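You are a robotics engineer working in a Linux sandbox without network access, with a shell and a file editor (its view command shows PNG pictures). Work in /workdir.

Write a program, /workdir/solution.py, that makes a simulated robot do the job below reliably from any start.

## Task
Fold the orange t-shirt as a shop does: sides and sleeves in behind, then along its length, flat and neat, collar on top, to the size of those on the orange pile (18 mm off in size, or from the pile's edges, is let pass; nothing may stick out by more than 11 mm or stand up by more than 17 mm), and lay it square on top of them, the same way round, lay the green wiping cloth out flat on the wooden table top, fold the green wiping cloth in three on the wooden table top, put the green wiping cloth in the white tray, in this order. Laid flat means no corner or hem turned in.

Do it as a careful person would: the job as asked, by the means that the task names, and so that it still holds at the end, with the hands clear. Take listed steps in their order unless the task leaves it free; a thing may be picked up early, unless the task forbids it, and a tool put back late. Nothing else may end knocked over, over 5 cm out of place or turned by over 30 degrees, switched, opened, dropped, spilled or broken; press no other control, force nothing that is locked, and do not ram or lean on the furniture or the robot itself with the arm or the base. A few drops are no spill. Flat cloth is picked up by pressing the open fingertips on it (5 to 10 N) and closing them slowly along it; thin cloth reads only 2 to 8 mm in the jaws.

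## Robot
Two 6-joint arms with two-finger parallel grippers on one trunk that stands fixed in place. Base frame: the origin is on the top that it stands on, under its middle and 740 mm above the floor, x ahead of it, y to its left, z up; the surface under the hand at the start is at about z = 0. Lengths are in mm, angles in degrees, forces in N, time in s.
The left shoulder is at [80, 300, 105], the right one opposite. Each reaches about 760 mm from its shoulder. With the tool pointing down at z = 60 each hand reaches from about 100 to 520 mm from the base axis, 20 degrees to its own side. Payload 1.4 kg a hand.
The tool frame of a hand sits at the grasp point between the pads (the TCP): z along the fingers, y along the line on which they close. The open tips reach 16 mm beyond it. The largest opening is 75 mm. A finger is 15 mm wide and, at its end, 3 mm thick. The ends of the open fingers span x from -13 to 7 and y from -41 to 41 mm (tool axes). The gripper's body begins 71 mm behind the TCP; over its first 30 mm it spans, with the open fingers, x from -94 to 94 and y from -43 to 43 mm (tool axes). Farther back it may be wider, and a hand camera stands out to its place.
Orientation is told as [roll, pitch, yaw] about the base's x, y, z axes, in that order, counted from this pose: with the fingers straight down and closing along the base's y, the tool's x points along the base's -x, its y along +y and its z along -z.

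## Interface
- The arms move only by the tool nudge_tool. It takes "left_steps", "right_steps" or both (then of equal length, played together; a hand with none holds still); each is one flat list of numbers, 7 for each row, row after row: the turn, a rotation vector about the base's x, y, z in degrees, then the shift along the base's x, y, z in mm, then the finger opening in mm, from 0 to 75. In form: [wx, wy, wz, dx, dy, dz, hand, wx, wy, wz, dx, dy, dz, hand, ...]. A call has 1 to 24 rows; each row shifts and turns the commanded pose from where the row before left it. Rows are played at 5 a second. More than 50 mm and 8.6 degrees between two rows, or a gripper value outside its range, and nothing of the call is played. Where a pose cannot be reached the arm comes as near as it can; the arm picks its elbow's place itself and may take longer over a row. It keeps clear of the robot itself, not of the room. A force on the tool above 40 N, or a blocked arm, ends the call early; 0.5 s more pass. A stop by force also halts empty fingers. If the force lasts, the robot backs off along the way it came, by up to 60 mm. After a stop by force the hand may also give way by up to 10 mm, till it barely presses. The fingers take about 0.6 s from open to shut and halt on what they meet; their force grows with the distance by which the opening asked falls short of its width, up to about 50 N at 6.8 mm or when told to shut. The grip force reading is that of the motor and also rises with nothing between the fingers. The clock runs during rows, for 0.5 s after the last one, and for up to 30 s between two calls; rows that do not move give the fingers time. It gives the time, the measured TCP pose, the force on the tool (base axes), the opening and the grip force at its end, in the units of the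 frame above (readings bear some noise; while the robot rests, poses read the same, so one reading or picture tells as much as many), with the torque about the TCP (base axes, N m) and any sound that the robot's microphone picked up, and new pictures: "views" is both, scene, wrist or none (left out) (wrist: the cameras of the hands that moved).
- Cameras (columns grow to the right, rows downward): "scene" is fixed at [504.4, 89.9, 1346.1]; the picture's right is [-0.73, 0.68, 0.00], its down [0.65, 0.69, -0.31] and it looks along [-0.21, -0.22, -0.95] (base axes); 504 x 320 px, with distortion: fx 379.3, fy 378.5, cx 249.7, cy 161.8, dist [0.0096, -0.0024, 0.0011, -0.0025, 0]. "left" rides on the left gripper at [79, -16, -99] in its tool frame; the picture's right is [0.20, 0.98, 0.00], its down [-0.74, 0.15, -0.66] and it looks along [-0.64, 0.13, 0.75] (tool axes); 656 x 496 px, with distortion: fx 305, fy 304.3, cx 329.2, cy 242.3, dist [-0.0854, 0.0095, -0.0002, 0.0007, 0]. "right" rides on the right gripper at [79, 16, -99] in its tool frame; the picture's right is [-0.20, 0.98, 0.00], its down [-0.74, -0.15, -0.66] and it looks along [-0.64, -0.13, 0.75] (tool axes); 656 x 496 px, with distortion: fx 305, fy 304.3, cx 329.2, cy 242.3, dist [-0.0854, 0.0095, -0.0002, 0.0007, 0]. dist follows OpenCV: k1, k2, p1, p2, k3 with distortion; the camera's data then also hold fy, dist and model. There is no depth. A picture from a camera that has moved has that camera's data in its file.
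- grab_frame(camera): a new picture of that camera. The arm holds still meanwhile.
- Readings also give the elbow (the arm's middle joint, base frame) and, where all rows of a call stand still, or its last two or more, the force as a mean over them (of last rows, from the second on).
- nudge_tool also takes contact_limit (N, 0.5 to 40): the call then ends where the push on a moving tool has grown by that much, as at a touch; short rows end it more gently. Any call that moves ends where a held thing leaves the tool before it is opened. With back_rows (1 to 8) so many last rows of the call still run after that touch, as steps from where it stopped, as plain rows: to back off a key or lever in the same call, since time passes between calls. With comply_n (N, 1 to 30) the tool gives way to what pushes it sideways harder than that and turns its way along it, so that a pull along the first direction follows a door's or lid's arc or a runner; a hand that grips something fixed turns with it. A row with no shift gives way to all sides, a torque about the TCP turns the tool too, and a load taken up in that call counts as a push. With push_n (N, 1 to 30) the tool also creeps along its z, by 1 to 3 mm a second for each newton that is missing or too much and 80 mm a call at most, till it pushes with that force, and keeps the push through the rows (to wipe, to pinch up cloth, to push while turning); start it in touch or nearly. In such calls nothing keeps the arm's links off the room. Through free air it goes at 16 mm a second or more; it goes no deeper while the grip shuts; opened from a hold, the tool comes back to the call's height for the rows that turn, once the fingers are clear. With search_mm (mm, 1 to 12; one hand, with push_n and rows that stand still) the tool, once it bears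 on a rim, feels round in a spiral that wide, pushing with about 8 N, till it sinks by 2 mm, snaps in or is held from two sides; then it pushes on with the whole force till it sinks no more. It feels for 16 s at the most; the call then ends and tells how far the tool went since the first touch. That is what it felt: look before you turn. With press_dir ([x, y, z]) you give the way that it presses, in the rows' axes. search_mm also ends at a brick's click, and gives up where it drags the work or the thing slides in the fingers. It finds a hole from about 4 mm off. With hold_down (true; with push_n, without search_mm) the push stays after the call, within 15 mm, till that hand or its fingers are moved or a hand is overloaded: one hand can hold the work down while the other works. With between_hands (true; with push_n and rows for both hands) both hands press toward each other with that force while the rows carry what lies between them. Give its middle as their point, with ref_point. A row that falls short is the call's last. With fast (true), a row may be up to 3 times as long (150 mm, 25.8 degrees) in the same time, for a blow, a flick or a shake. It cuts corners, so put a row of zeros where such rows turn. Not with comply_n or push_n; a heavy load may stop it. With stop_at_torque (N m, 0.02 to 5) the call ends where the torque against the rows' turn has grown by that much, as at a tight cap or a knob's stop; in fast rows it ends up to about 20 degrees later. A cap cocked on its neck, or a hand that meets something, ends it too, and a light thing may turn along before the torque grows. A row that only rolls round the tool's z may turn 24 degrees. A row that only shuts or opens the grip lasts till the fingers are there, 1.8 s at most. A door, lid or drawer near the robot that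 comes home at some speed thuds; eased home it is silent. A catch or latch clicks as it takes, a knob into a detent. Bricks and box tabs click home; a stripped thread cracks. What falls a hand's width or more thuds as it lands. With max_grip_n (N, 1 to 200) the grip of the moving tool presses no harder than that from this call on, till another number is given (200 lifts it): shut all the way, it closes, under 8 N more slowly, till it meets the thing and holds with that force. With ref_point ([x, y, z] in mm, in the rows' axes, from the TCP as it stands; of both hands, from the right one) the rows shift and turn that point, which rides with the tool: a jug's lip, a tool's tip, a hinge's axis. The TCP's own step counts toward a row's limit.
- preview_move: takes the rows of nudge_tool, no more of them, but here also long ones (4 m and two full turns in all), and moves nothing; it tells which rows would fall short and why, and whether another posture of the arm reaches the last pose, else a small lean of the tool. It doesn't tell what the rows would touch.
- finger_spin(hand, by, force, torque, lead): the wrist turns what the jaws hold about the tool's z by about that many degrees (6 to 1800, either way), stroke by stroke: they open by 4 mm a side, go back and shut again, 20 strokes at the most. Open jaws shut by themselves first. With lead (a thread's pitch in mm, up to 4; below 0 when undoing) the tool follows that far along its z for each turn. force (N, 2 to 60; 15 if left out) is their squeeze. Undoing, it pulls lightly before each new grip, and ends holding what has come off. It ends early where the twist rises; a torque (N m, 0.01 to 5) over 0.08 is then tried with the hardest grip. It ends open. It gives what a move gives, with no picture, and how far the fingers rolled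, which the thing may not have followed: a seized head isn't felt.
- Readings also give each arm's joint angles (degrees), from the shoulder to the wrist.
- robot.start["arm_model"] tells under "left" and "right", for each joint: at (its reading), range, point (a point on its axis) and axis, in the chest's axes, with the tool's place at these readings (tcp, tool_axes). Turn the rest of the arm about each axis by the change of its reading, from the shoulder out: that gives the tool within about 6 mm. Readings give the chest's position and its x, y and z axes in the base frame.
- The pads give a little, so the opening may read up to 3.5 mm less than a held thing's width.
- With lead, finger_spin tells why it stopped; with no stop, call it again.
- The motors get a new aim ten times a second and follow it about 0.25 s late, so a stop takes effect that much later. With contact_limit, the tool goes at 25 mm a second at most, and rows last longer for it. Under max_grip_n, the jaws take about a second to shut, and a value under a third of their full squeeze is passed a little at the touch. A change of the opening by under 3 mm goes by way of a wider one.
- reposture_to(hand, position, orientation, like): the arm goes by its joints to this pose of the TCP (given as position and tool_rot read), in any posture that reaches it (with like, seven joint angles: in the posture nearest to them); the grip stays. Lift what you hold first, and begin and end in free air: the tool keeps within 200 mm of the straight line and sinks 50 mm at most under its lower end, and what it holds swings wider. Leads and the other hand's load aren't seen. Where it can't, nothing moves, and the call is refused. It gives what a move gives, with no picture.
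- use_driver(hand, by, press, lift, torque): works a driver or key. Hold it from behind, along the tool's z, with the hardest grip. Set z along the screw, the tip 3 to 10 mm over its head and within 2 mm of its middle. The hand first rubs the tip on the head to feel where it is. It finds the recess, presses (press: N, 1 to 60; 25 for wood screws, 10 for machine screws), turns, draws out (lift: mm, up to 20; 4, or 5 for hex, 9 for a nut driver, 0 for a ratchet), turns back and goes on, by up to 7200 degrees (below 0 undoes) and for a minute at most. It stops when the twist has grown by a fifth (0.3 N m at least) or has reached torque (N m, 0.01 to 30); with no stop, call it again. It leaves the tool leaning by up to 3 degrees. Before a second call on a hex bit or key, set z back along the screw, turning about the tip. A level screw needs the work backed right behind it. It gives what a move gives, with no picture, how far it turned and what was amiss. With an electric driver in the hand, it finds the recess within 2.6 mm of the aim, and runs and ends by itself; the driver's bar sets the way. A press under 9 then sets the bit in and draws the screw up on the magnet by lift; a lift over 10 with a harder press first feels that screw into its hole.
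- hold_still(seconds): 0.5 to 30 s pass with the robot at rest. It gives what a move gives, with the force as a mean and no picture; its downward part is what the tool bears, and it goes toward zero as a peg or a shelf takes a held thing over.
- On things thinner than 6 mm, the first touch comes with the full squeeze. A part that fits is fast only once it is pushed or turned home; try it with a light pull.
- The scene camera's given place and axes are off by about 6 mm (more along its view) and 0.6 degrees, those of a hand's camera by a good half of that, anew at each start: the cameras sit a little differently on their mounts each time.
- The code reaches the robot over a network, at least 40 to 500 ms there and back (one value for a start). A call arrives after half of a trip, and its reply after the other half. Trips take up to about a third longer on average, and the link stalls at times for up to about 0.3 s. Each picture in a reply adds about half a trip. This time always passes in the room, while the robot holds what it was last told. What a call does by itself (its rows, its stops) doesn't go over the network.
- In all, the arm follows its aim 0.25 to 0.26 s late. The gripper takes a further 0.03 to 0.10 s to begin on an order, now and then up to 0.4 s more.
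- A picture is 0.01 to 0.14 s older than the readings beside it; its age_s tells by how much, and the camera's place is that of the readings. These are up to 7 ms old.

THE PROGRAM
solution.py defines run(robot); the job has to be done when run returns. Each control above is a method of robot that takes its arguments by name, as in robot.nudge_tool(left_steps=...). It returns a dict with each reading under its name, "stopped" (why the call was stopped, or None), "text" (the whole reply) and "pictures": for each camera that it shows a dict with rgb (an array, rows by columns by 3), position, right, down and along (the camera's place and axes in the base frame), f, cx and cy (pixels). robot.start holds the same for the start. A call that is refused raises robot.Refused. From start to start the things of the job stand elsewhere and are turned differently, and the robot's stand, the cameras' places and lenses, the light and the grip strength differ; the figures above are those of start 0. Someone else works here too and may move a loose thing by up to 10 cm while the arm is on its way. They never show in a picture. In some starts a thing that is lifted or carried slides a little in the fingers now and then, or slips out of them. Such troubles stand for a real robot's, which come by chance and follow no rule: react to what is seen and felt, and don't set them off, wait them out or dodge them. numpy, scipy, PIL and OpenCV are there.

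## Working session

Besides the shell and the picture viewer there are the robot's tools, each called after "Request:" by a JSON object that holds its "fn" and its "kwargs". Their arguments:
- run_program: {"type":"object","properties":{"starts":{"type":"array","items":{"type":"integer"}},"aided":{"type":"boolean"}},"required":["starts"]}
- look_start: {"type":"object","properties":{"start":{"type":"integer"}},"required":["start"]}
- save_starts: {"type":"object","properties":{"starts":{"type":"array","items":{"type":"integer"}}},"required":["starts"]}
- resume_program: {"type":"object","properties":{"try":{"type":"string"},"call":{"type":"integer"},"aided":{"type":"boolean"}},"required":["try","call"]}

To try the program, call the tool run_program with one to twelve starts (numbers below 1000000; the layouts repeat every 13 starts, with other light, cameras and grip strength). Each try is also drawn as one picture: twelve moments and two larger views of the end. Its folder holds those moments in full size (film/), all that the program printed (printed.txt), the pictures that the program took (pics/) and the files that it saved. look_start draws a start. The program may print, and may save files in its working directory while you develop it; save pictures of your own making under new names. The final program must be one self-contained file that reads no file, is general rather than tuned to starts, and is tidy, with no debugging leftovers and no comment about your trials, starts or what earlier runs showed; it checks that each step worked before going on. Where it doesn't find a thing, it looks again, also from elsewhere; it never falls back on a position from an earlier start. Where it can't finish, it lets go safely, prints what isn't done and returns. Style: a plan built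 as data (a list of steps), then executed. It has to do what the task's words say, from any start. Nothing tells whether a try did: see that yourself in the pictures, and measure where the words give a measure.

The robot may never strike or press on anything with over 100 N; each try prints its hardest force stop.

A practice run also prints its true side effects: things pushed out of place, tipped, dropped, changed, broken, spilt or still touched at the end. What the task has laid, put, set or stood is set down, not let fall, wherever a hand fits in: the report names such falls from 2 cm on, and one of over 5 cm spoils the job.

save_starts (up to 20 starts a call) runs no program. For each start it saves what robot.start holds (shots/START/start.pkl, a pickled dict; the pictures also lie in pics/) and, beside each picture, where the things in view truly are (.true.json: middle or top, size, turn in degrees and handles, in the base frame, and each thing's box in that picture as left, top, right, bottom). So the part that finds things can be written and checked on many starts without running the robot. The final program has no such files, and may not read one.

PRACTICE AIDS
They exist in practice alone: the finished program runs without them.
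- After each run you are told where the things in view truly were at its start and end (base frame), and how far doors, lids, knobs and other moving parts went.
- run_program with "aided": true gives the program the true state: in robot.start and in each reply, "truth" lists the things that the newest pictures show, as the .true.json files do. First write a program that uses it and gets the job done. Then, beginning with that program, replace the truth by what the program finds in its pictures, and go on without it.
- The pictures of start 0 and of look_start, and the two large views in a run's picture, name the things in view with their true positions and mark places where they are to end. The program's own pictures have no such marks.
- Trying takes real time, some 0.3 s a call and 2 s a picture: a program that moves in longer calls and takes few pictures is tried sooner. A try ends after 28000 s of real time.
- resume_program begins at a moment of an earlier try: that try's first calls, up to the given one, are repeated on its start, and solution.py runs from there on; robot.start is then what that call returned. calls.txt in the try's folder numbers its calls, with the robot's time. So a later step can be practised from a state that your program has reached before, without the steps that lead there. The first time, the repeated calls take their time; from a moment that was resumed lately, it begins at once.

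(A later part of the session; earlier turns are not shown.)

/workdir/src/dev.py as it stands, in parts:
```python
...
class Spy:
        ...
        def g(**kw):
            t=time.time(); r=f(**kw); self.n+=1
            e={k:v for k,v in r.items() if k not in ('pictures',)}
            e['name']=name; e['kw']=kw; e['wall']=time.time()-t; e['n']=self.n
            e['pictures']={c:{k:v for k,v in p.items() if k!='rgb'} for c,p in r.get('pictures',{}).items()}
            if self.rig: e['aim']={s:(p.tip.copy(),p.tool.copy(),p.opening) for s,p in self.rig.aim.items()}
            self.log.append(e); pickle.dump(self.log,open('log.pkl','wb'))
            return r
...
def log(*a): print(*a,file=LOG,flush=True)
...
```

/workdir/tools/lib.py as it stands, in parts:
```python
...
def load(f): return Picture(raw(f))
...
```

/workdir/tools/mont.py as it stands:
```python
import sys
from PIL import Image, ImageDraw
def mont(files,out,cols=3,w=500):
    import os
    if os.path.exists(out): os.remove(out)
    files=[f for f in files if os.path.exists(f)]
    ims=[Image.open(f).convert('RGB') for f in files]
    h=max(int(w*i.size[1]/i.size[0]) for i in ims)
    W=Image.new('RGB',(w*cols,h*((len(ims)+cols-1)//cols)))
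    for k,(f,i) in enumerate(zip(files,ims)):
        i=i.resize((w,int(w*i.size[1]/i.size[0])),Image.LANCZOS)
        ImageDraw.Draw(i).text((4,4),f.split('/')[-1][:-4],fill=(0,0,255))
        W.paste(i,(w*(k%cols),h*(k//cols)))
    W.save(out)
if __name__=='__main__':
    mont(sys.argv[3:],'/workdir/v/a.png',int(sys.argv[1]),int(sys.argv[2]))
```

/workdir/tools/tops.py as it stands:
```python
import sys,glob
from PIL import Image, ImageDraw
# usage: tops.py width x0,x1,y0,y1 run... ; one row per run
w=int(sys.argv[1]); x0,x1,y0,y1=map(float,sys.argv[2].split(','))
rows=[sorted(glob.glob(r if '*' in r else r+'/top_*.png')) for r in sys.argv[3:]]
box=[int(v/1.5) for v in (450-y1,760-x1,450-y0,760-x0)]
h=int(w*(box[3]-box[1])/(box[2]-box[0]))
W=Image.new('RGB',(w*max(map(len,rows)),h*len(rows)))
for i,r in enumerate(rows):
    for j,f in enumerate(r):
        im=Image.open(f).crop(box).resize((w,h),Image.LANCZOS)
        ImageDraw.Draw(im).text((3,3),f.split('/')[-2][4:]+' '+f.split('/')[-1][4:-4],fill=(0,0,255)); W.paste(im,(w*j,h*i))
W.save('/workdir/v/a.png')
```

```bash
cd /workdir; python3 tools/tops.py 260 -40,700,-760,60 runs/013_start{0,4,6,8,9,11};  for n in 8 9 11; do echo "=== $n"; grep -E 'SETBACK|tip|pair|held|flat|stopped|reach' runs/013_start$n/log.txt | cut -c1-200; done
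```

```text
=== 8
STEP lay_flat {'rounds': 5} call 6
tip [  -3.1 -602. ]
 16 held     t=27.6 |r [  29.  -599.7    9.8] err[-4.4  4.3 -1.8] rot[0.5 0.4 0.3] F[0.5 1.8 0.4] w0.0 
SETBACK the fingers shut on nothing
tip [  -5.3 -602. ]
 27 held     t=40.3 |r [  26.  -592.7    9.1] err[-4.   2.7 -2.4] rot[0.7 0.8 0.2] F[ 0.1  0.1 -0.1] w1.5 
side tip [ 394.4 -122. ] 347.5304739580835
 40 held     t=58.4 |l [ 378.5 -139.8   14.6] err[ 4.7  5.5 -0.4] rot[ 0.5 -0.5  0.6] F[-2.8  5.5 -0.7] w1.4 
flat? 322 341 0.81 [ 88.7  17.6  40.  120.3]
pair None 0.0
tip [ 619.6 -386. ]
 58 held     t=82.8 |r [ 618.9 -378.1   10.1] err[-1.8 -1.8 -5.2] rot[0.1 0.3 0. ] F[ 2.9 -2.1  0.9] w2.8 
pair [array([304. , -48.2]), array([ 419.8, -310. ])] 1.72
 77 held     t=109.0 |l [298.1 -77.9  11.3] err[ 0.2  5.  -2.1] rot[0.5 0.1 0.1] F[-1.7  2.6 -0.3] w0.0 |r [ 406.9 -311.1    4.1] err[-6.1 -2.  -8. ] rot[0.3 1.3 0.2] F[-0.1  0.3 -1.1] w2.2 
SETBACK the fingers shut on nothing
pair [array([302. , -41.8]), array([ 264., -280.])] 0.98
 91 held     t=127.7 |l [299.5 -74.3  15.2] err[1.6 2.  1.9] rot[ 0.2 -0.3 -0.2] F[-2.   3.4 -0.7] w0.1 |r [ 278.1 -278.7    6.9] err[-5.  -1.1 -3.9] rot[ 0.   1.2 -0.1] F[-0.6 -0.1 -1.4] w1.8 
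SETBACK the fingers shut on nothing
SETBACK the green cloth does not lie flat
=== 9
STEP lay_flat {'rounds': 5} call 6
tip [  54.9 -580. ]
 16 held     t=20.6 |r [  57.4 -545.8    7.5] err[-3.   1.8 -3.6] rot[0.6 0.7 0.3] F[-0.2 -0.3 -0.9] w0.0 
SETBACK the fingers shut on nothing
tip [  66.9 -710. ]
 27 held     t=32.3 |r [  80.3 -687.1   13.9] err[-4.4  0.5  1.4] rot[0.  0.5 0. ] F[-0.7 -0.3  0.9] w2.7 
side tip [ 224.7 -244. ] 252.11822395311728
SETBACK the cloth is not where it was seen
pair [array([ 360. , -185.4]), array([ 453.3, -372. ])] 0.45
 50 held     t=66.4 |l [ 353.1 -202.2   20.5] err[5.1 3.  4.9] rot[-0.1 -0.9  0.6] F[-1.2  3.8 -0.2] w0.0 |r [ 427.8 -361.8    4.6] err[-3.4  0.8 -7.7] rot[0.5 1.  0.1] F[ 0.8 -0.1 -1. ] w1.8 
SETBACK the fingers shut on nothing
pair [array([ 224.9, -248. ]), array([ 270.9, -454. ])] 0.23
SETBACK the cloth is not where it was seen
pair [array([ 364. , -184.2]), array([ 270.9, -454. ])] 0.26
SETBACK the cloth is not where it was seen
SETBACK the green cloth does not lie flat
=== 11
STEP lay_flat {'rounds': 5} call 6
tip [ 114.4 -570. ]
 16 held     t=22.7 |r [ 131.7 -569.5    8.7] err[-4.4  3.4 -2.7] rot[0.3 0.9 0.3] F[-0.2 -0.6 -0.2] w0.1 
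SETBACK the fingers shut on nothing
tip [ 104.2 -570. ]
 27 held     t=35.4 |r [ 115.  -554.3    9.4] err[-3.2  3.3 -1.8] rot[0.6 0.7 0.2] F[-1.2  0.8 -0.6] w0.0 
SETBACK the fingers shut on nothing
tip [ 103.6 -564. ]
 38 held     t=48.2 |r [ 116.8 -550.5    9.2] err[-2.6  4.6 -2. ] rot[0.7 0.7 0.3] F[-0.1  0.5  0.2] w0.2 
SETBACK the fingers shut on nothing
tip [ 104.2 -562. ]
 49 held     t=61.1 |r [ 116.2 -547.8    8.6] err[-3.8  2.6 -2.5] rot[0.3 0.9 0.1] F[-1.8  0.1 -0.9] w0.0 
SETBACK the fingers shut on nothing
tip [ 102.2 -560. ]
 60 held     t=73.7 |r [ 114.6 -546.3    9.5] err[-3.7  2.7 -1.6] rot[0.3 0.8 0.2] F[-0.5 -0.2 -0.2] w0.0 
SETBACK the fingers shut on nothing
SETBACK the green cloth does not lie flat
```

View /workdir/v/a.png

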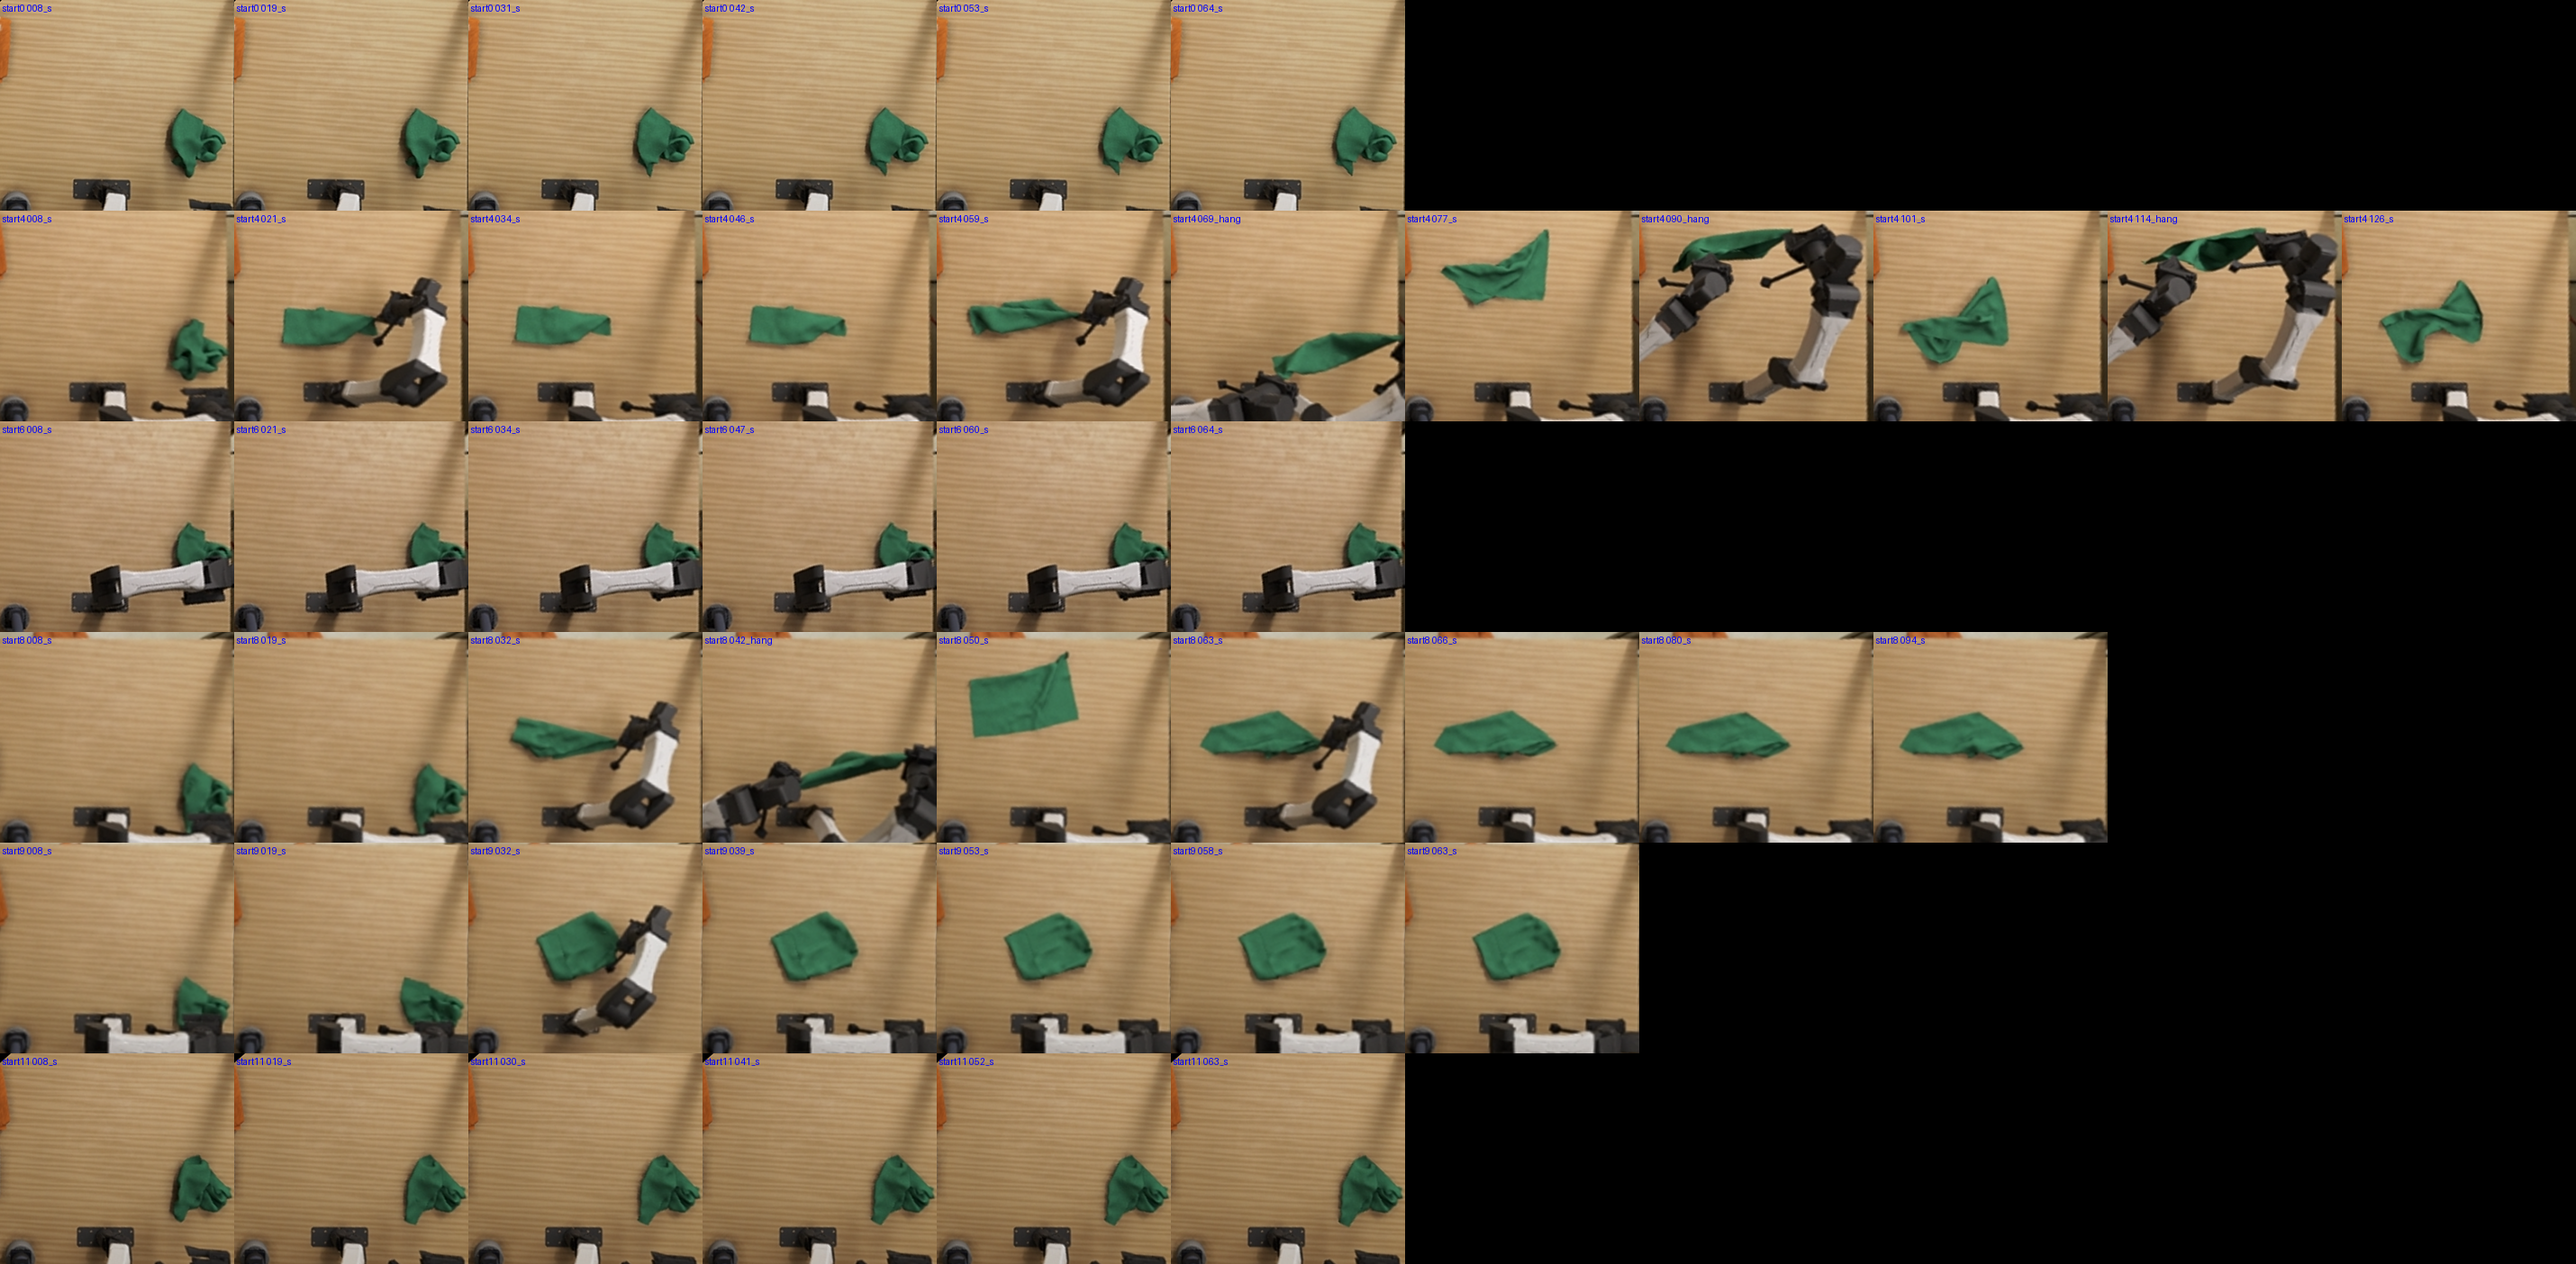

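```bash
cd /workdir; grep -h TRUTH runs/013_start{8,9,4}/log.txt | cut -c1-230; python3 tools/mont.py 6 420 runs/013_start0/w_01[35]* runs/013_start0/w_0{36,38}* runs/013_start11/w_01[35]* runs/013_start4/w_0{13,15,26,28,39,41,51,53,64,66}* runs/013_start8/w_0{13,15,24,26,37,39}* runs/013_start9/w_0{13,15}*
```

```text
TRUTH 8 18.8 {'centre': [136.0, -647.0, 18.0], 'top_z': 46.0, 'own_corners': [[155.0, -756.0, 9.0], [110.0, -717.0, 1.0], [3.0, -608.0, 6.0], [206.0, -686.0, 6.0]], 'lies_open': 0.27}
TRUTH 19 31.6 {'centre': [134.0, -644.0, 17.0], 'top_z': 46.0, 'own_corners': [[155.0, -756.0, 9.0], [110.0, -717.0, 1.0], [0.0, -604.0, 3.0], [195.0, -682.0, 7.0]], 'lies_open': 0.27}
TRUTH 32 48.8 {'centre': [331.0, -253.0, 9.0], 'top_z': 37.0, 'own_corners': [[296.0, -146.0, 2.0], [363.0, -115.0, 1.0], [316.0, -458.0, 25.0], [262.0, -236.0, 1.0]], 'lies_open': 0.35}
TRUTH 50 72.8 {'centre': [483.0, -245.0, 4.0], 'top_z': 25.0, 'own_corners': [[337.0, -72.0, 3.0], [494.0, -68.0, 1.0], [632.0, -396.0, 22.0], [404.0, -440.0, 1.0]], 'lies_open': 0.79}
TRUTH 63 92.0 {'centre': [334.0, -265.0, 10.0], 'top_z': 41.0, 'own_corners': [[308.0, -41.0, 2.0], [299.0, -236.0, 1.0], [326.0, -464.0, 28.0], [259.0, -276.0, 6.0]], 'lies_open': 0.47}
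TRUTH 66 96.8 {'centre': [334.0, -264.0, 9.0], 'top_z': 41.0, 'own_corners': [[308.0, -41.0, 2.0], [299.0, -236.0, 1.0], [315.0, -472.0, 20.0], [260.0, -276.0, 7.0]], 'lies_open': 0.49}
TRUTH 80 115.1 {'centre': [332.0, -260.0, 9.0], 'top_z': 40.0, 'own_corners': [[308.0, -34.0, 2.0], [299.0, -235.0, 1.0], [311.0, -469.0, 19.0], [259.0, -276.0, 7.0]], 'lies_open': 0.49}
TRUTH 94 133.9 {'centre': [330.0, -258.0, 8.0], 'top_z': 37.0, 'own_corners': [[302.0, -32.0, 2.0], [296.0, -233.0, 1.0], [303.0, -464.0, 20.0], [268.0, -270.0, 6.0]], 'lies_open': 0.5}
TRUTH 8 13.1 {'centre': [108.0, -633.0, 19.0], 'top_z': 57.0, 'own_corners': [[140.0, -733.0, 1.0], [83.0, -700.0, 1.0], [9.0, -638.0, 3.0], [177.0, -663.0, 3.0]], 'lies_open': 0.27}
TRUTH 19 24.1 {'centre': [112.0, -624.0, 15.0], 'top_z': 54.0, 'own_corners': [[139.0, -733.0, 1.0], [83.0, -700.0, 1.0], [18.0, -645.0, 1.0], [199.0, -622.0, 3.0]], 'lies_open': 0.31}
TRUTH 32 40.8 {'centre': [315.0, -335.0, 9.0], 'top_z': 42.0, 'own_corners': [[374.0, -365.0, 1.0], [347.0, -439.0, 1.0], [271.0, -333.0, 3.0], [374.0, -251.0, 3.0]], 'lies_open': 0.49}
TRUTH 39 55.2 {'centre': [314.0, -336.0, 8.0], 'top_z': 32.0, 'own_corners': [[375.0, -365.0, 1.0], [345.0, -440.0, 1.0], [271.0, -333.0, 3.0], [374.0, -252.0, 3.0]], 'lies_open': 0.5}
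TRUTH 53 72.3 {'centre': [316.0, -336.0, 8.0], 'top_z': 32.0, 'own_corners': [[368.0, -370.0, 1.0], [346.0, -441.0, 1.0], [271.0, -334.0, 3.0], [381.0, -249.0, 3.0]], 'lies_open': 0.5}
TRUTH 58 79.2 {'centre': [316.0, -336.0, 8.0], 'top_z': 32.0, 'own_corners': [[368.0, -370.0, 1.0], [346.0, -441.0, 1.0], [271.0, -334.0, 3.0], [381.0, -249.0, 3.0]], 'lies_open': 0.5}
TRUTH 63 85.5 {'centre': [316.0, -336.0, 8.0], 'top_z': 32.0, 'own_corners': [[368.0, -370.0, 1.0], [346.0, -441.0, 1.0], [271.0, -334.0, 3.0], [381.0, -249.0, 3.0]], 'lies_open': 0.5}
TRUTH 8 22.3 {'centre': [200.0, -637.0, 19.0], 'top_z': 60.0, 'own_corners': [[201.0, -751.0, 8.0], [160.0, -697.0, 1.0], [101.0, -624.0, 1.0], [304.0, -678.0, 1.0]], 'lies_open': 0.27}
TRUTH 21 40.0 {'centre': [296.0, -279.0, 10.0], 'top_z': 29.0, 'own_corners': [[262.0, -459.0, 8.0], [361.0, -272.0, 1.0], [355.0, -135.0, 1.0], [358.0, -143.0, 2.0]], 'lies_open': 0.36}
TRUTH 34 56.3 {'centre': [300.0, -277.0, 9.0], 'top_z': 27.0, 'own_corners': [[260.0, -460.0, 1.0], [365.0, -274.0, 1.0], [362.0, -132.0, 1.0], [367.0, -141.0, 1.0]], 'lies_open': 0.38}
TRUTH 46 69.5 {'centre': [299.0, -277.0, 9.0], 'top_z': 27.0, 'own_corners': [[258.0, -458.0, 7.0], [365.0, -274.0, 1.0], [362.0, -132.0, 1.0], [367.0, -142.0, 1.0]], 'lies_open': 0.38}
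TRUTH 59 85.6 {'centre': [331.0, -234.0, 13.0], 'top_z': 41.0, 'own_corners': [[326.0, -450.0, 26.0], [367.0, -295.0, 1.0], [287.0, -82.0, 1.0], [350.0, -111.0, 15.0]], 'lies_open': 0.34}
TRUTH 77 107.1 {'centre': [478.0, -297.0, 7.0], 'top_z': 37.0, 'own_corners': [[633.0, -458.0, 10.0], [384.0, -442.0, 1.0], [483.0, -80.0, 1.0], [389.0, -202.0, 1.0]], 'lies_open': 0.55}
TRUTH 101 133.1 {'centre': [297.0, -260.0, 9.0], 'top_z': 42.0, 'own_corners': [[469.0, -376.0, 2.0], [236.0, -419.0, 1.0], [280.0, -57.0, 22.0], [169.0, -189.0, 1.0]], 'lies_open': 0.57}
TRUTH 126 160.0 {'centre': [304.0, -280.0, 10.0], 'top_z': 45.0, 'own_corners': [[457.0, -371.0, 5.0], [240.0, -426.0, 1.0], [296.0, -104.0, 22.0], [175.0, -206.0, 1.0]], 'lies_open': 0.51}
```

View /workdir/v/a.png

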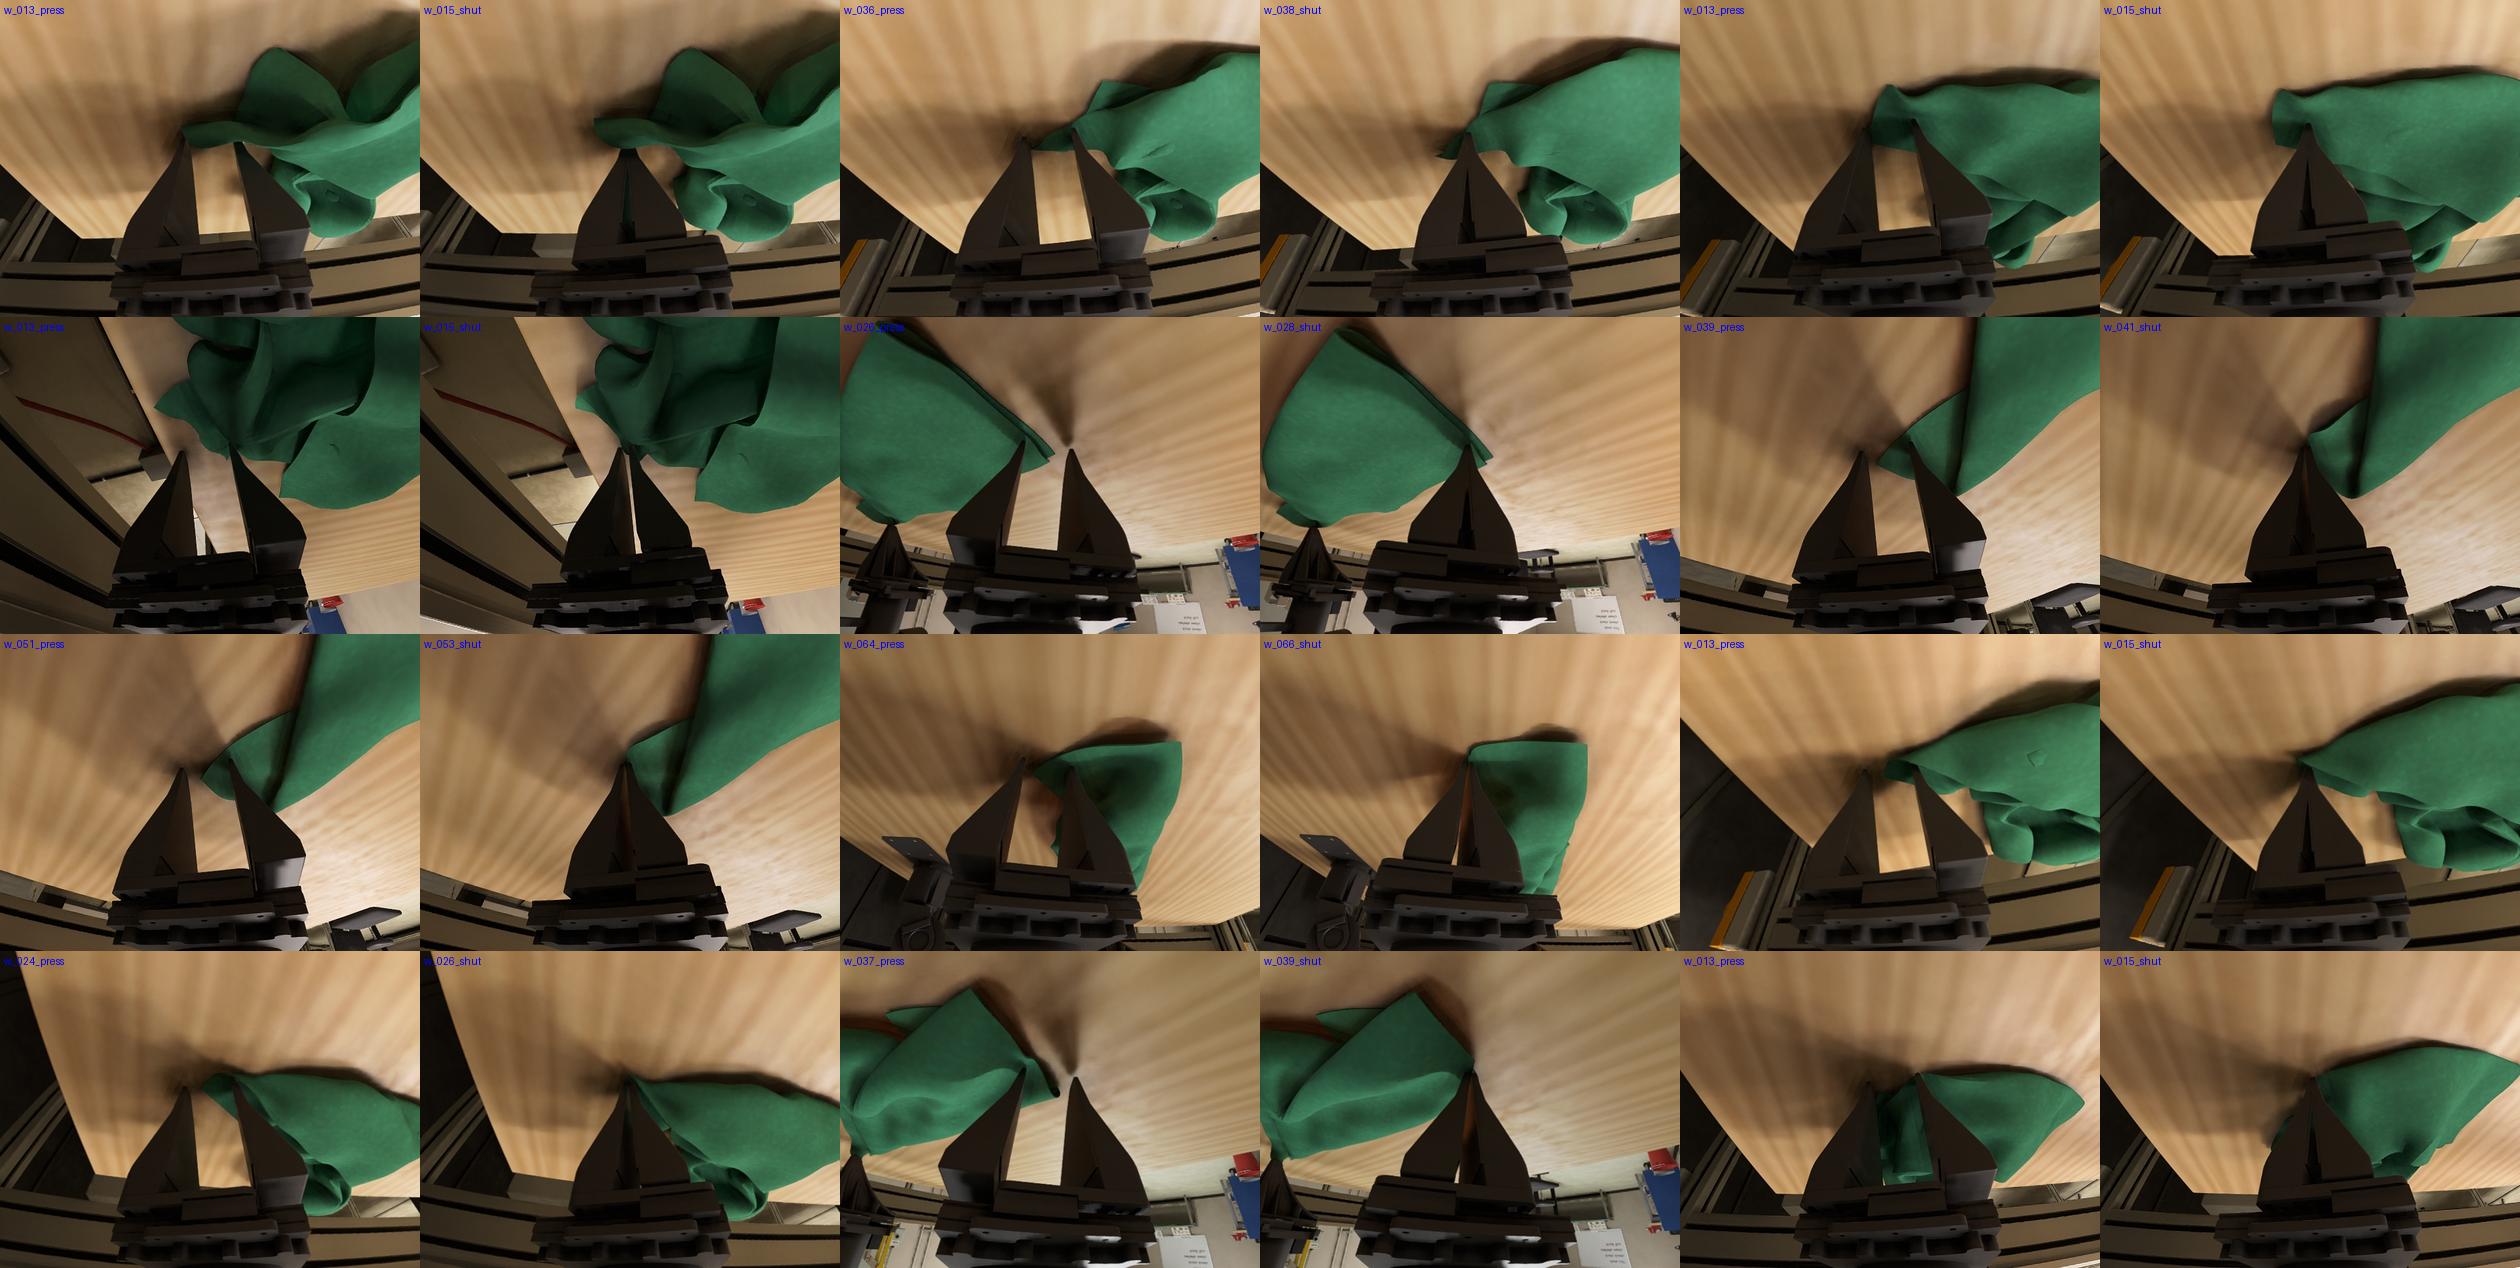

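```bash
cd /workdir; python3 - <<'E'
import pickle,numpy as np,glob,re
np.set_printoptions(precision=1,suppress=True,linewidth=200)
for n in (1,4,8):
    L=pickle.load(open(f'runs/013_start{n}/log.pkl','rb'))
    w=np.array([e['wall'] for e in L]); c=np.diff([0]+[e['clock'] for e in L]); g=np.array([e['name']=='grab_frame' for e in L])
    print(n,'wall',w.sum().round(),'clock',c.sum().round(),'grabs',g.sum(),w[g].sum().round(),c[g].sum().round(), 'rate by quarter',[round(w[k].sum()/c[k].sum(),1) for k in np.array_split(np.arange(len(w)),5)])
E
grep -E ' (low|press|shut|held) ' runs/013_start4/log.txt | head -20 | cut -c1-170; echo; grep -E ' (low|press|shut|held) ' runs/013_start1/log.txt | tail -16 | cut -c1-230; for n in 1 5 7 10; do echo $n; grep '^reg' runs/013_start$n/log.txt | sed 's/pred \[[^]]*\]//' | cut -c5-100; done
```

```text
 11 low      t=26.0 |r [ 236.9 -741.1   24.1] err[ 0.3 -2.7  4.2] rot[-0.4 -0.1  0.1] F[-2.2  3.6 -0.9] w32.8 
 12 press    t=27.1 |r [ 236.3 -739.5    8.8] err[-0.8 -8.  16.2] rot[-2.3 -0.1  0.1] F[ 2.3 -3.8  6.2] w32.4 
 14 shut     t=29.2 |r [ 234.6 -733.1   11.5] err[ -3.4 -18.8  21.9] rot[-5.  -0.1  0.3] F[ 0.6 -3.4  9.3] w5.4 
 16 held     t=31.1 |r [ 232.4 -725.7   17.6] err[-5.  -3.3  4.1] rot[-0.9  0.7  0.3] F[-0.1  1.   4.1] w1.8 
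 24 low      t=44.0 |l [ 341.8 -153.5   28.1] err[1.3 0.5 7.4] rot[-0.4  0.2 -0.1] F[-0.1  1.   0.1] w31.8 
 25 press    t=45.1 |l [ 338.9 -152.4   10.5] err[ 5.9 -7.7 22. ] rot[-2.7 -1.2 -0.1] F[ 0.9 -1.8  3.9] w31.8 
 27 shut     t=47.3 |l [ 332.  -157.7    9.8] err[12.6 -5.6 25.9] rot[-3.  -2.6  0.3] F[1.1 1.9 5.1] w0.0 
 29 held     t=48.7 |l [ 332.4 -160.7   16. ] err[4.3 3.5 1.2] rot[ 0.2 -0.3  0.1] F[ 0.5 -1.4 -0.5] w0.0 
SETBACK the fingers shut on nothing
 37 low      t=59.8 |r [ 264.8 -459.7   20.2] err[ 2.2 -1.   3.1] rot[-0.4 -0.4 -0.2] F[ 0.3 -0.4 -0.4] w32.2 
 38 press    t=60.8 |r [ 261.5 -458.4    1.8] err[ 1.7 -0.7  3.9] rot[-0.5 -0.6 -0.2] F[ 0.3 -0.1  3.8] w32.2 
 40 shut     t=63.0 |r [ 267.5 -449.7    1.8] err[-3.4 -3.1  5.3] rot[-0.7 -0.2 -0. ] F[-1.4  0.1  4.1] w0.8 
 42 held     t=64.8 |r [ 270.2 -448.7    9.1] err[0. 0. 0.] rot[0. 0. 0.] F[ 0.2 -1.   0.2] w0.0 stopped in row 1 (right hand): the held thing left the tool; the commande
SETBACK the fingers shut on nothing
 49 low      t=73.0 |r [ 260.6 -462.4   19. ] err[-0.  -2.   1.9] rot[-0.5 -0.5 -0.1] F[-0.3  0.5  0.9] w32.0 
 50 press    t=74.0 |r [ 260.4 -460.7    2. ] err[ 0.2 -2.4  4.1] rot[-0.5 -0.5  0.1] F[-0.8  0.7  2.8] w32.0 
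 52 shut     t=76.2 |r [ 267.8 -450.4    1.7] err[-2.6 -4.2  5.2] rot[-0.8 -0.   0.4] F[-1.1 -1.9  5. ] w2.1 
 54 held     t=77.6 |r [ 267.6 -449.1    7.5] err[-3.5 -0.8 -3.6] rot[-0.1  0.8  0.1] F[0.3 0.1 0. ] w2.1 
 62 low      t=89.6 |l [ 265.9 -114.    13.7] err[-2.  -4.4 -5.7] rot[ 1.3  0.2 -0.1] F[ 1.9 -2.4  0.5] w32.0 
 63 press    t=90.7 |l [ 265.8 -111.8    5.8] err[ -0.9 -11.2  13. ] rot[-1.  -1.  -0.2] F[ 0.6 -4.7  6.4] w31.9 

 53 shut     t=60.3 |l [ 207.4 -200.6   15.6] err[ 1.5 -6.6 31.3] rot[-3.8 -0.4  0. ] F[-0.4  4.9  7.1] w3.7 |r [ 266.5 -338.2    1.8] err[ 6.  -6.6  4.3] rot[-1.2 -0.7  0.3] F[ 0.9 -1.   5.2] w3.2 
 56 held     t=61.8 |l [ 210.7 -207.7   19.4] err[1.2 0.2 4.7] rot[-0.5 -0.2  0.1] F[-1.3  2.5  0.8] w3.6 |r [ 261.  -336.1    6.4] err[-0.4 -3.  -4.3] rot[-0.5  0.3  0.4] F[ 0.4  0.3 -1. ] w3.2 
 67 low      t=77.4 |r [ 487.9 -191.4   17. ] err[-0.9  5.9 -3.5] rot[ 0.   0.9 -0.1] F[ 0.8  0.4 -0.4] w39.8 
 68 press    t=78.4 |r [ 488.7 -199.1    5.5] err[ 5.8  8.1 11.5] rot[ 0.9 -1.5 -0.1] F[ 0.  -0.4  1.8] w39.8 
 70 shut     t=80.6 |r [ 496.7 -197.6    4.2] err[-3.   2.8 15.5] rot[ 1.  -0.3  0.1] F[-3.5  0.4  4. ] w5.4 
 72 held     t=81.7 |r [ 502.1 -192.7   12.1] err[-5.2 -3.2 -1.4] rot[-0.2  1.2  0.4] F[ 0.  -1.1 -0.5] w5.0 
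 88 low      t=106.9 |l [ 354.  -119.3   18.1] err[-1.4 -0.2 -7.3] rot[0.7 0.6 0.1] F[ 1.9 -2.3  1.9] w38.4 |r [ 381.  -303.    17.4] err[ 3.8 -2.  -0.3] rot[-0.4  0.2  0.1] F[ 1.2 -0.1  0.6] w37.7 
 89 press    t=108.0 |l [ 355.1 -117.4   16.2] err[  4.7 -10.3  23.3] rot[-3.5 -1.7  0.2] F[-0.9  0.7  8.1] w38.3 |r [ 378.7 -301.8    6.3] err[ 6.  -2.8  9.5] rot[-0.2 -0.7  0.2] F[ 1.9 -0.5  7.5] w37.7 
 92 shut     t=110.5 |l [ 354.6 -127.7   12. ] err[ 6.  -4.3 29.4] rot[-2.9 -1.4  0. ] F[-1.7  4.4  7.7] w0.4 |r [ 378.9 -289.5    6.5] err[ 6.8 -9.3 11.5] rot[-1.3 -1.4  0.3] F[ 1.1 -0.4  6.2] w4.4 
 95 held     t=112.2 |l [ 354.3 -132.8   15.4] err[-0.9  6.   0.7] rot[0.6 0.3 0.1] F[ 0.5  1.  -0.6] w0.4 |r [ 377.1 -287.9   11.5] err[ 0.3 -6.  -0.2] rot[-1.1 -0.1  0.4] F[-1.1  0.   0.6] w4.3 
SETBACK the fingers shut on nothing
108 low      t=124.5 |l [ 362.2 -122.3   20.2] err[ 0.  -3.8 -4.9] rot[1.  0.5 0.1] F[ 1.8 -3.1  0.4] w37.9 |r [ 380.4 -307.5   19.2] err[ 3.2 -3.1  1.5] rot[-0.4  0.3  0.1] F[ 1.  -0.4  0.4] w38.1 
109 press    t=125.5 |l [ 361.2 -120.4   16.4] err[  5.  -16.9  23.3] rot[-3.5 -2.   0. ] F[ 2.3 -2.1  6.7] w37.9 |r [ 378.2 -304.5    6.5] err[ 4.9 -3.3  9.7] rot[-0.5 -0.6  0.3] F[ 0.2 -1.2  6.2] w37.9 
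112 shut     t=128.0 |l [ 356.8 -115.4    9.9] err[ 2.2  4.6 26.6] rot[-0.9 -0.7 -0.2] F[-2.4  5.9  7.5] w0.0 |r [ 378.  -291.6    5.9] err[ 5.2 -9.1 10.9] rot[-1.1 -1.   0.4] F[-0.4 -1.7  6.7] w5.4 
115 held     t=129.5 |l [ 361.7 -135.    22. ] err[-0.3  3.2  7.3] rot[ 0.3 -0.1 -0.1] F[-0.4  1.2  0.1] w0.0 |r [ 377.2 -289.8   11.9] err[ 0.2 -4.4  0.2] rot[-0.5  0.1  0.4] F[-0.7 -0.4  0.9] w5.2 
SETBACK the fingers shut on nothing
1
right [366.8 -13.8  51.3]  [ 4.  -5.9 -0.3 -0.6 -0.6  1.5] 1.0
right [ 355.7 -484.5   45.4]  [  1.1 -10.5  -2.2   0.1  -0.2   1.7] 1.0
left [ 220.9 -179.6   49.6]  [19.2  4.9 -6.   6.3  2.9  0. ] 1.0
right [ 284.6 -349.8   53.8]  [ 4.6 -9.6 -0.1 -1.7 -1.5  0.8] 1.0
right [ 499.1 -182.8   53.1]  [15.  -3.6 -3.6  2.9  1.2  1.3] 0.45
left [425.6 231.4 117.3]  [  7.9 -13.7  -4.5   3.7  -1.    2.3] 0.84
right [475.5  64.8 118.2]  [ 5.6  0.9  6.4 -2.8 -3.5 -2.8] 0.79
left [ 376.2 -123.5   58.1]  [22.8 -2.2 -6.2  6.9  2.5 -1.1] 0.84
right [ 396.4 -302.5   42.7]  [ 5.9 -9.8 -3.7  0.6  4.7 -0.5] 0.94
left [429.2 246.9 116.5]  [  8.1 -16.   -3.7   3.7  -1.2   2.7] 0.9
right [471.5  65.  120.3]  [ 5.6  1.3  6.3 -2.8 -3.7 -2.8] 0.79
left [ 369.7 -129.1   61.4]  [19.6 -3.  -8.   6.7  2.6 -0.2] 0.73
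right [ 391.5 -307.5   46. ]  [ 5.2 -9.9 -3.5  0.   4.4 -1.1] 0.94
5
right [378.9  -0.8  47.7]  [18.9 -3.9 -4.3 -0.3  0.  -0.7] 0.99
right [ 359.5 -475.9   47.7]  [12.3 13.4 -5.5  0.5  1.2 -0.8] 1.0
left [ 218.7 -172.7   51.9]  [19.  11.1 -3.5  4.7 -1.7 -2.1] 1.0
right [ 281.5 -348.    47.8]  [14.5 11.3  0.8 -1.7  1.7 -1.1] 0.98
right [ 472.7 -183.3   47. ]  [13.5  4.8 -9.5  0.4  4.1 -2.1] 0.74
left [466.6 239.6 118.1]  [  5.9 -10.3   0.2   5.5  -1.6  -0.3] 0.74
right [511.7  72.  116.7]  [21.1 -0.4 -3.  -5.   1.4 -1. ] 0.75
left [ 374.7 -111.4   70.1]  [18.  -2.8 -8.9  7.1  0.7  0.7] 0.9
right [ 373.5 -300.4   54.8]  [20.4 10.5 -5.8 -5.2  1.   0.9] 0.82
7
right [364.2 -19.4  51.2]  [ 5.5  7.9 -0.4  0.2 -0.7  3.1] 0.99
right [ 356.9 -492.4   48.5]  [  5.2 -13.   -1.   -0.7  -1.9   2.8] 0.99
left [ 218.  -154.9   50.1]  [ 3.3 -4.4 -2.5  4.1 -2.4 -2.6] 1.0
right [ 281.4 -325.4   51. ]  [10.6 -5.3  1.  -1.4 -0.5  2.5] 1.0
right [ 473.3 -189.7   41.2]  [  4.9   1.2 -13.4   0.3   0.4  -3.2] 0.47
left [503.  262.3 119.2]  [  6.  -12.6  -7.1   5.4  -2.8   2. ] 0.79
right [510.2  82.9 118.6]  [ 2.7 14.7 11.1 -0.7 -4.7 -1.7] 0.89
left [ 382.1 -118.8   64.8]  [ 13.3 -16.   -2.8   7.3   0.6  -1.7] 0.57
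right [ 398.5 -309.4   42.7]  [10.  -3.5 -4.3 -1.   1.2  0.2] 0.88
left [497.3 276.3 116.7]  [  6.  -14.3  -6.2   6.   -2.3   0.8] 0.74
right [513.4  83.8 121.9]  [ 2.9 14.8 12.6 -1.1 -4.8 -0.7] 0.9
left [ 371.9 -121.6   58. ]  [ 10.6 -17.5  -4.9   7.7  -0.1  -0.7] 0.59
right [ 399.7 -319.8   45.6]  [ 7.9 -4.8 -3.5 -1.4  0.8  1. ] 0.95
10
right [389.1   0.7  50.8]  [27.2 -3.5 -4.7 -0.1  0.  -0.4] 0.99
right [ 362.8 -468.    46.9]  [33.  12.  -5.4  0.8 -0.   0.1] 1.0
left [ 215.  -167.8   51.4]  [26.1  7.1  0.4  3.5 -0.6  3. ] 1.0
right [ 277.5 -348.1   51.3]  [33.9 10.4 -0.6 -1.  -0.4 -0.9] 1.0
right [ 467.4 -175.8   45.6]  [20.7  3.  -7.2  0.9  3.4 -1.5] 0.54
left [475.9 319.7 116.8]  [ 17.1 -17.   -1.2   4.   -1.9   4.7] 0.76
right [487.4 156.1 125.4]  [25.3 -1.3  3.5 -3.3 -0.2 -4.7] 0.8
left [377.5 -92.8  57.6]  [24.5 -1.4 -4.9  6.  -1.2  4.6] 0.93
right [ 369.  -284.9   48.2]  [36.1  9.1 -6.4 -3.3 -0.  -0.3] 0.78Traceback (most recent call last):
  File "<stdin>", line 5, in <module>
KeyError: 'clock'
```

```bash
cd /workdir; cat tools/lib.py | head -30; python3 - <<'E'
import pickle,numpy as np,glob,re
L=pickle.load(open('runs/013_start1/log.pkl','rb'))
print([k for k in L[0]]); print([k for k in L[1]]); print(L[3]['left_joint angles'] if 'left_joint angles' in L[3] else '')
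for n in (1,4,8):
    L=pickle.load(open(f'runs/013_start{n}/log.pkl','rb')); t=0; c=[]
    for e in L: c.append(e.get('clock',t)-t); t=e.get('clock',t)
    c=np.array(c); w=np.array([e['wall'] for e in L]); g=np.array([e['name']=='grab_frame' for e in L])
    print(n,'wall',w.sum().round(),'clock',c.sum().round(),'grabs',g.sum(),w[g].sum().round(),c[g].sum().round(), 'rate',[round(w[k].sum()/c[k].sum(),1) for k in np.array_split(np.arange(len(w)),5)])
E
grep -c '^reg' runs/01[23]*/log.txt | tr '\n' ' '; grep -m3 'reg' runs/012_start1/log.txt
```

```text
import sys,pickle,json,glob,os
for _f in ('a_kin','b_cam','c_rig','d_see'): exec(open(f'/workdir/src/{_f}.py').read())
from PIL import Image
np.set_printoptions(precision=1,suppress=True,linewidth=200)
def raw(f):
    d=json.load(open(f[:-4]+'.json')); d['rgb']=np.array(Image.open(f).convert('RGB')); return d
def load(f): return Picture(raw(f))
def pics(run,cam): return sorted(glob.glob(f'/workdir/runs/{run}/pics/*_{cam}.png'))
def shot(i): return pickle.load(open(f'/workdir/shots/{i}/start.pkl','rb'))
def true(i): return json.load(open(f'/workdir/shots/{i}/pics/000_scene.true.json'))['things']
def tip_of(pic,side):
    # tool pose from the nominal camera mount
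    s=1 if side=='right' else -1
    M=Rotation.from_matrix(np.column_stack([[-0.2028*s,0.9792,0],[-0.7390,-0.1531*s,-0.6561],[-0.6425,-0.1331*s,0.7547]])).as_matrix()
    tool=pic.axes@M.T; return pic.position-tool@np.array([79,16*s,-99])+tool@TIP, tool
def sheet(ims,cols,out='/workdir/v/a.png'):
    h=max(i.shape[0] for i in ims); w=max(i.shape[1] for i in ims)
    W=np.zeros((h*((len(ims)+cols-1)//cols),w*cols,3),np.uint8)
    for k,i in enumerate(ims): W[h*(k//cols):h*(k//cols)+i.shape[0],w*(k%cols):w*(k%cols)+i.shape[1]]=i
    Image.fromarray(W).save(out)
HALF=np.array([(3,0),(0,30),(-11,60),(1,82),(11,113),(37,170),(88,257),(106,278),(203,222),(197,184),(484,182)],float)
def true_patch(T):
    C=np.array(T['own_corners'])[:,:2]; n=np.array(T['neck'][:2])
    ax=unit((C[0]+C[1])/2-n); R=np.array([ax,[-ax[1],ax[0]]]).T
    poly=np.vstack([HALF,HALF[::-1]*[1,-1]])@R.T+n
    m=np.zeros(TABLE.shape,np.uint8); cv2.fillPoly(m,[np.round(TABLE.to_cells(poly)*16).astype(np.int32)],1,shift=4)
    return Patch(m>0)
['stopped', 'text', 'clock', 'left_position', 'left_tool_rot', 'left_force', 'left_wrist_torque', 'left_grip_width', 'left_gripper_force', 'left_joint angles', 'left_elbow', 'right_position', 'right_tool_rot', 'right_force', 'right_wrist_torque', 'right_grip_width', 'right_gripper_force', 'right_joint angles', 'right_elbow', "left joints allow a turn about the tool's z of", "right joints allow a turn about the tool's z of", 'chest position', 'chest axes', 'truth', 'name', 'kw', 'wall', 'n', 'pictures', 'aim']
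['stopped', 'text', 'taken', 'truth', 'name', 'kw', 'wall', 'n', 'pictures', 'aim']

1 wall 1091.0 clock 133.0 grabs 54 133.0 0.0 rate [np.float64(8.5), np.float64(9.7), np.float64(9.2), np.float64(7.4), np.float64(5.5)]
4 wall 752.0 clock 160.0 grabs 50 103.0 0.0 rate [np.float64(8.7), np.float64(2.5), np.float64(3.5), np.float64(3.3), np.float64(3.2)]
8 wall 604.0 clock 134.0 grabs 37 81.0 0.0 rate [np.float64(9.5), np.float64(3.6), np.float64(3.2), np.float64(2.7), np.float64(2.5)]
runs/012_start1/log.txt:9 runs/012_start10/log.txt:9 runs/012_start11/log.txt:10 runs/012_start2/log.txt:10 runs/012_start4/log.txt:10 runs/012_start5/log.txt:9 runs/012_start6/log.txt:10 runs/012_start9/log.txt:10 runs/013_start0/log.txt:5 runs/013_start1/log.txt:13 runs/013_start10/log.txt:9 runs/013_start11/log.txt:5 runs/013_start2/log.txt:9 runs/013_start3/log.txt:13 runs/013_start4/log.txt:9 runs/013_start5/log.txt:9 runs/013_start6/log.txt:4 runs/013_start7/log.txt:13 runs/013_start8/log.txt:8 runs/013_start9/log.txt:7 reg right [365.2 -13.7] pred [0. 0.] 18 [ 3.3 -5.  -0.4 -0.5 -0.6  1.7] 1.0
reg right [ 358.7 -484.6] pred [ 2.2 -3.3] 13 [ 1.4 -9.4 -2.2  0.   0.   1.8] 1.0
reg left [671.  -67.2] pred [ 2.2 -4.8] 12 None 0.0
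```

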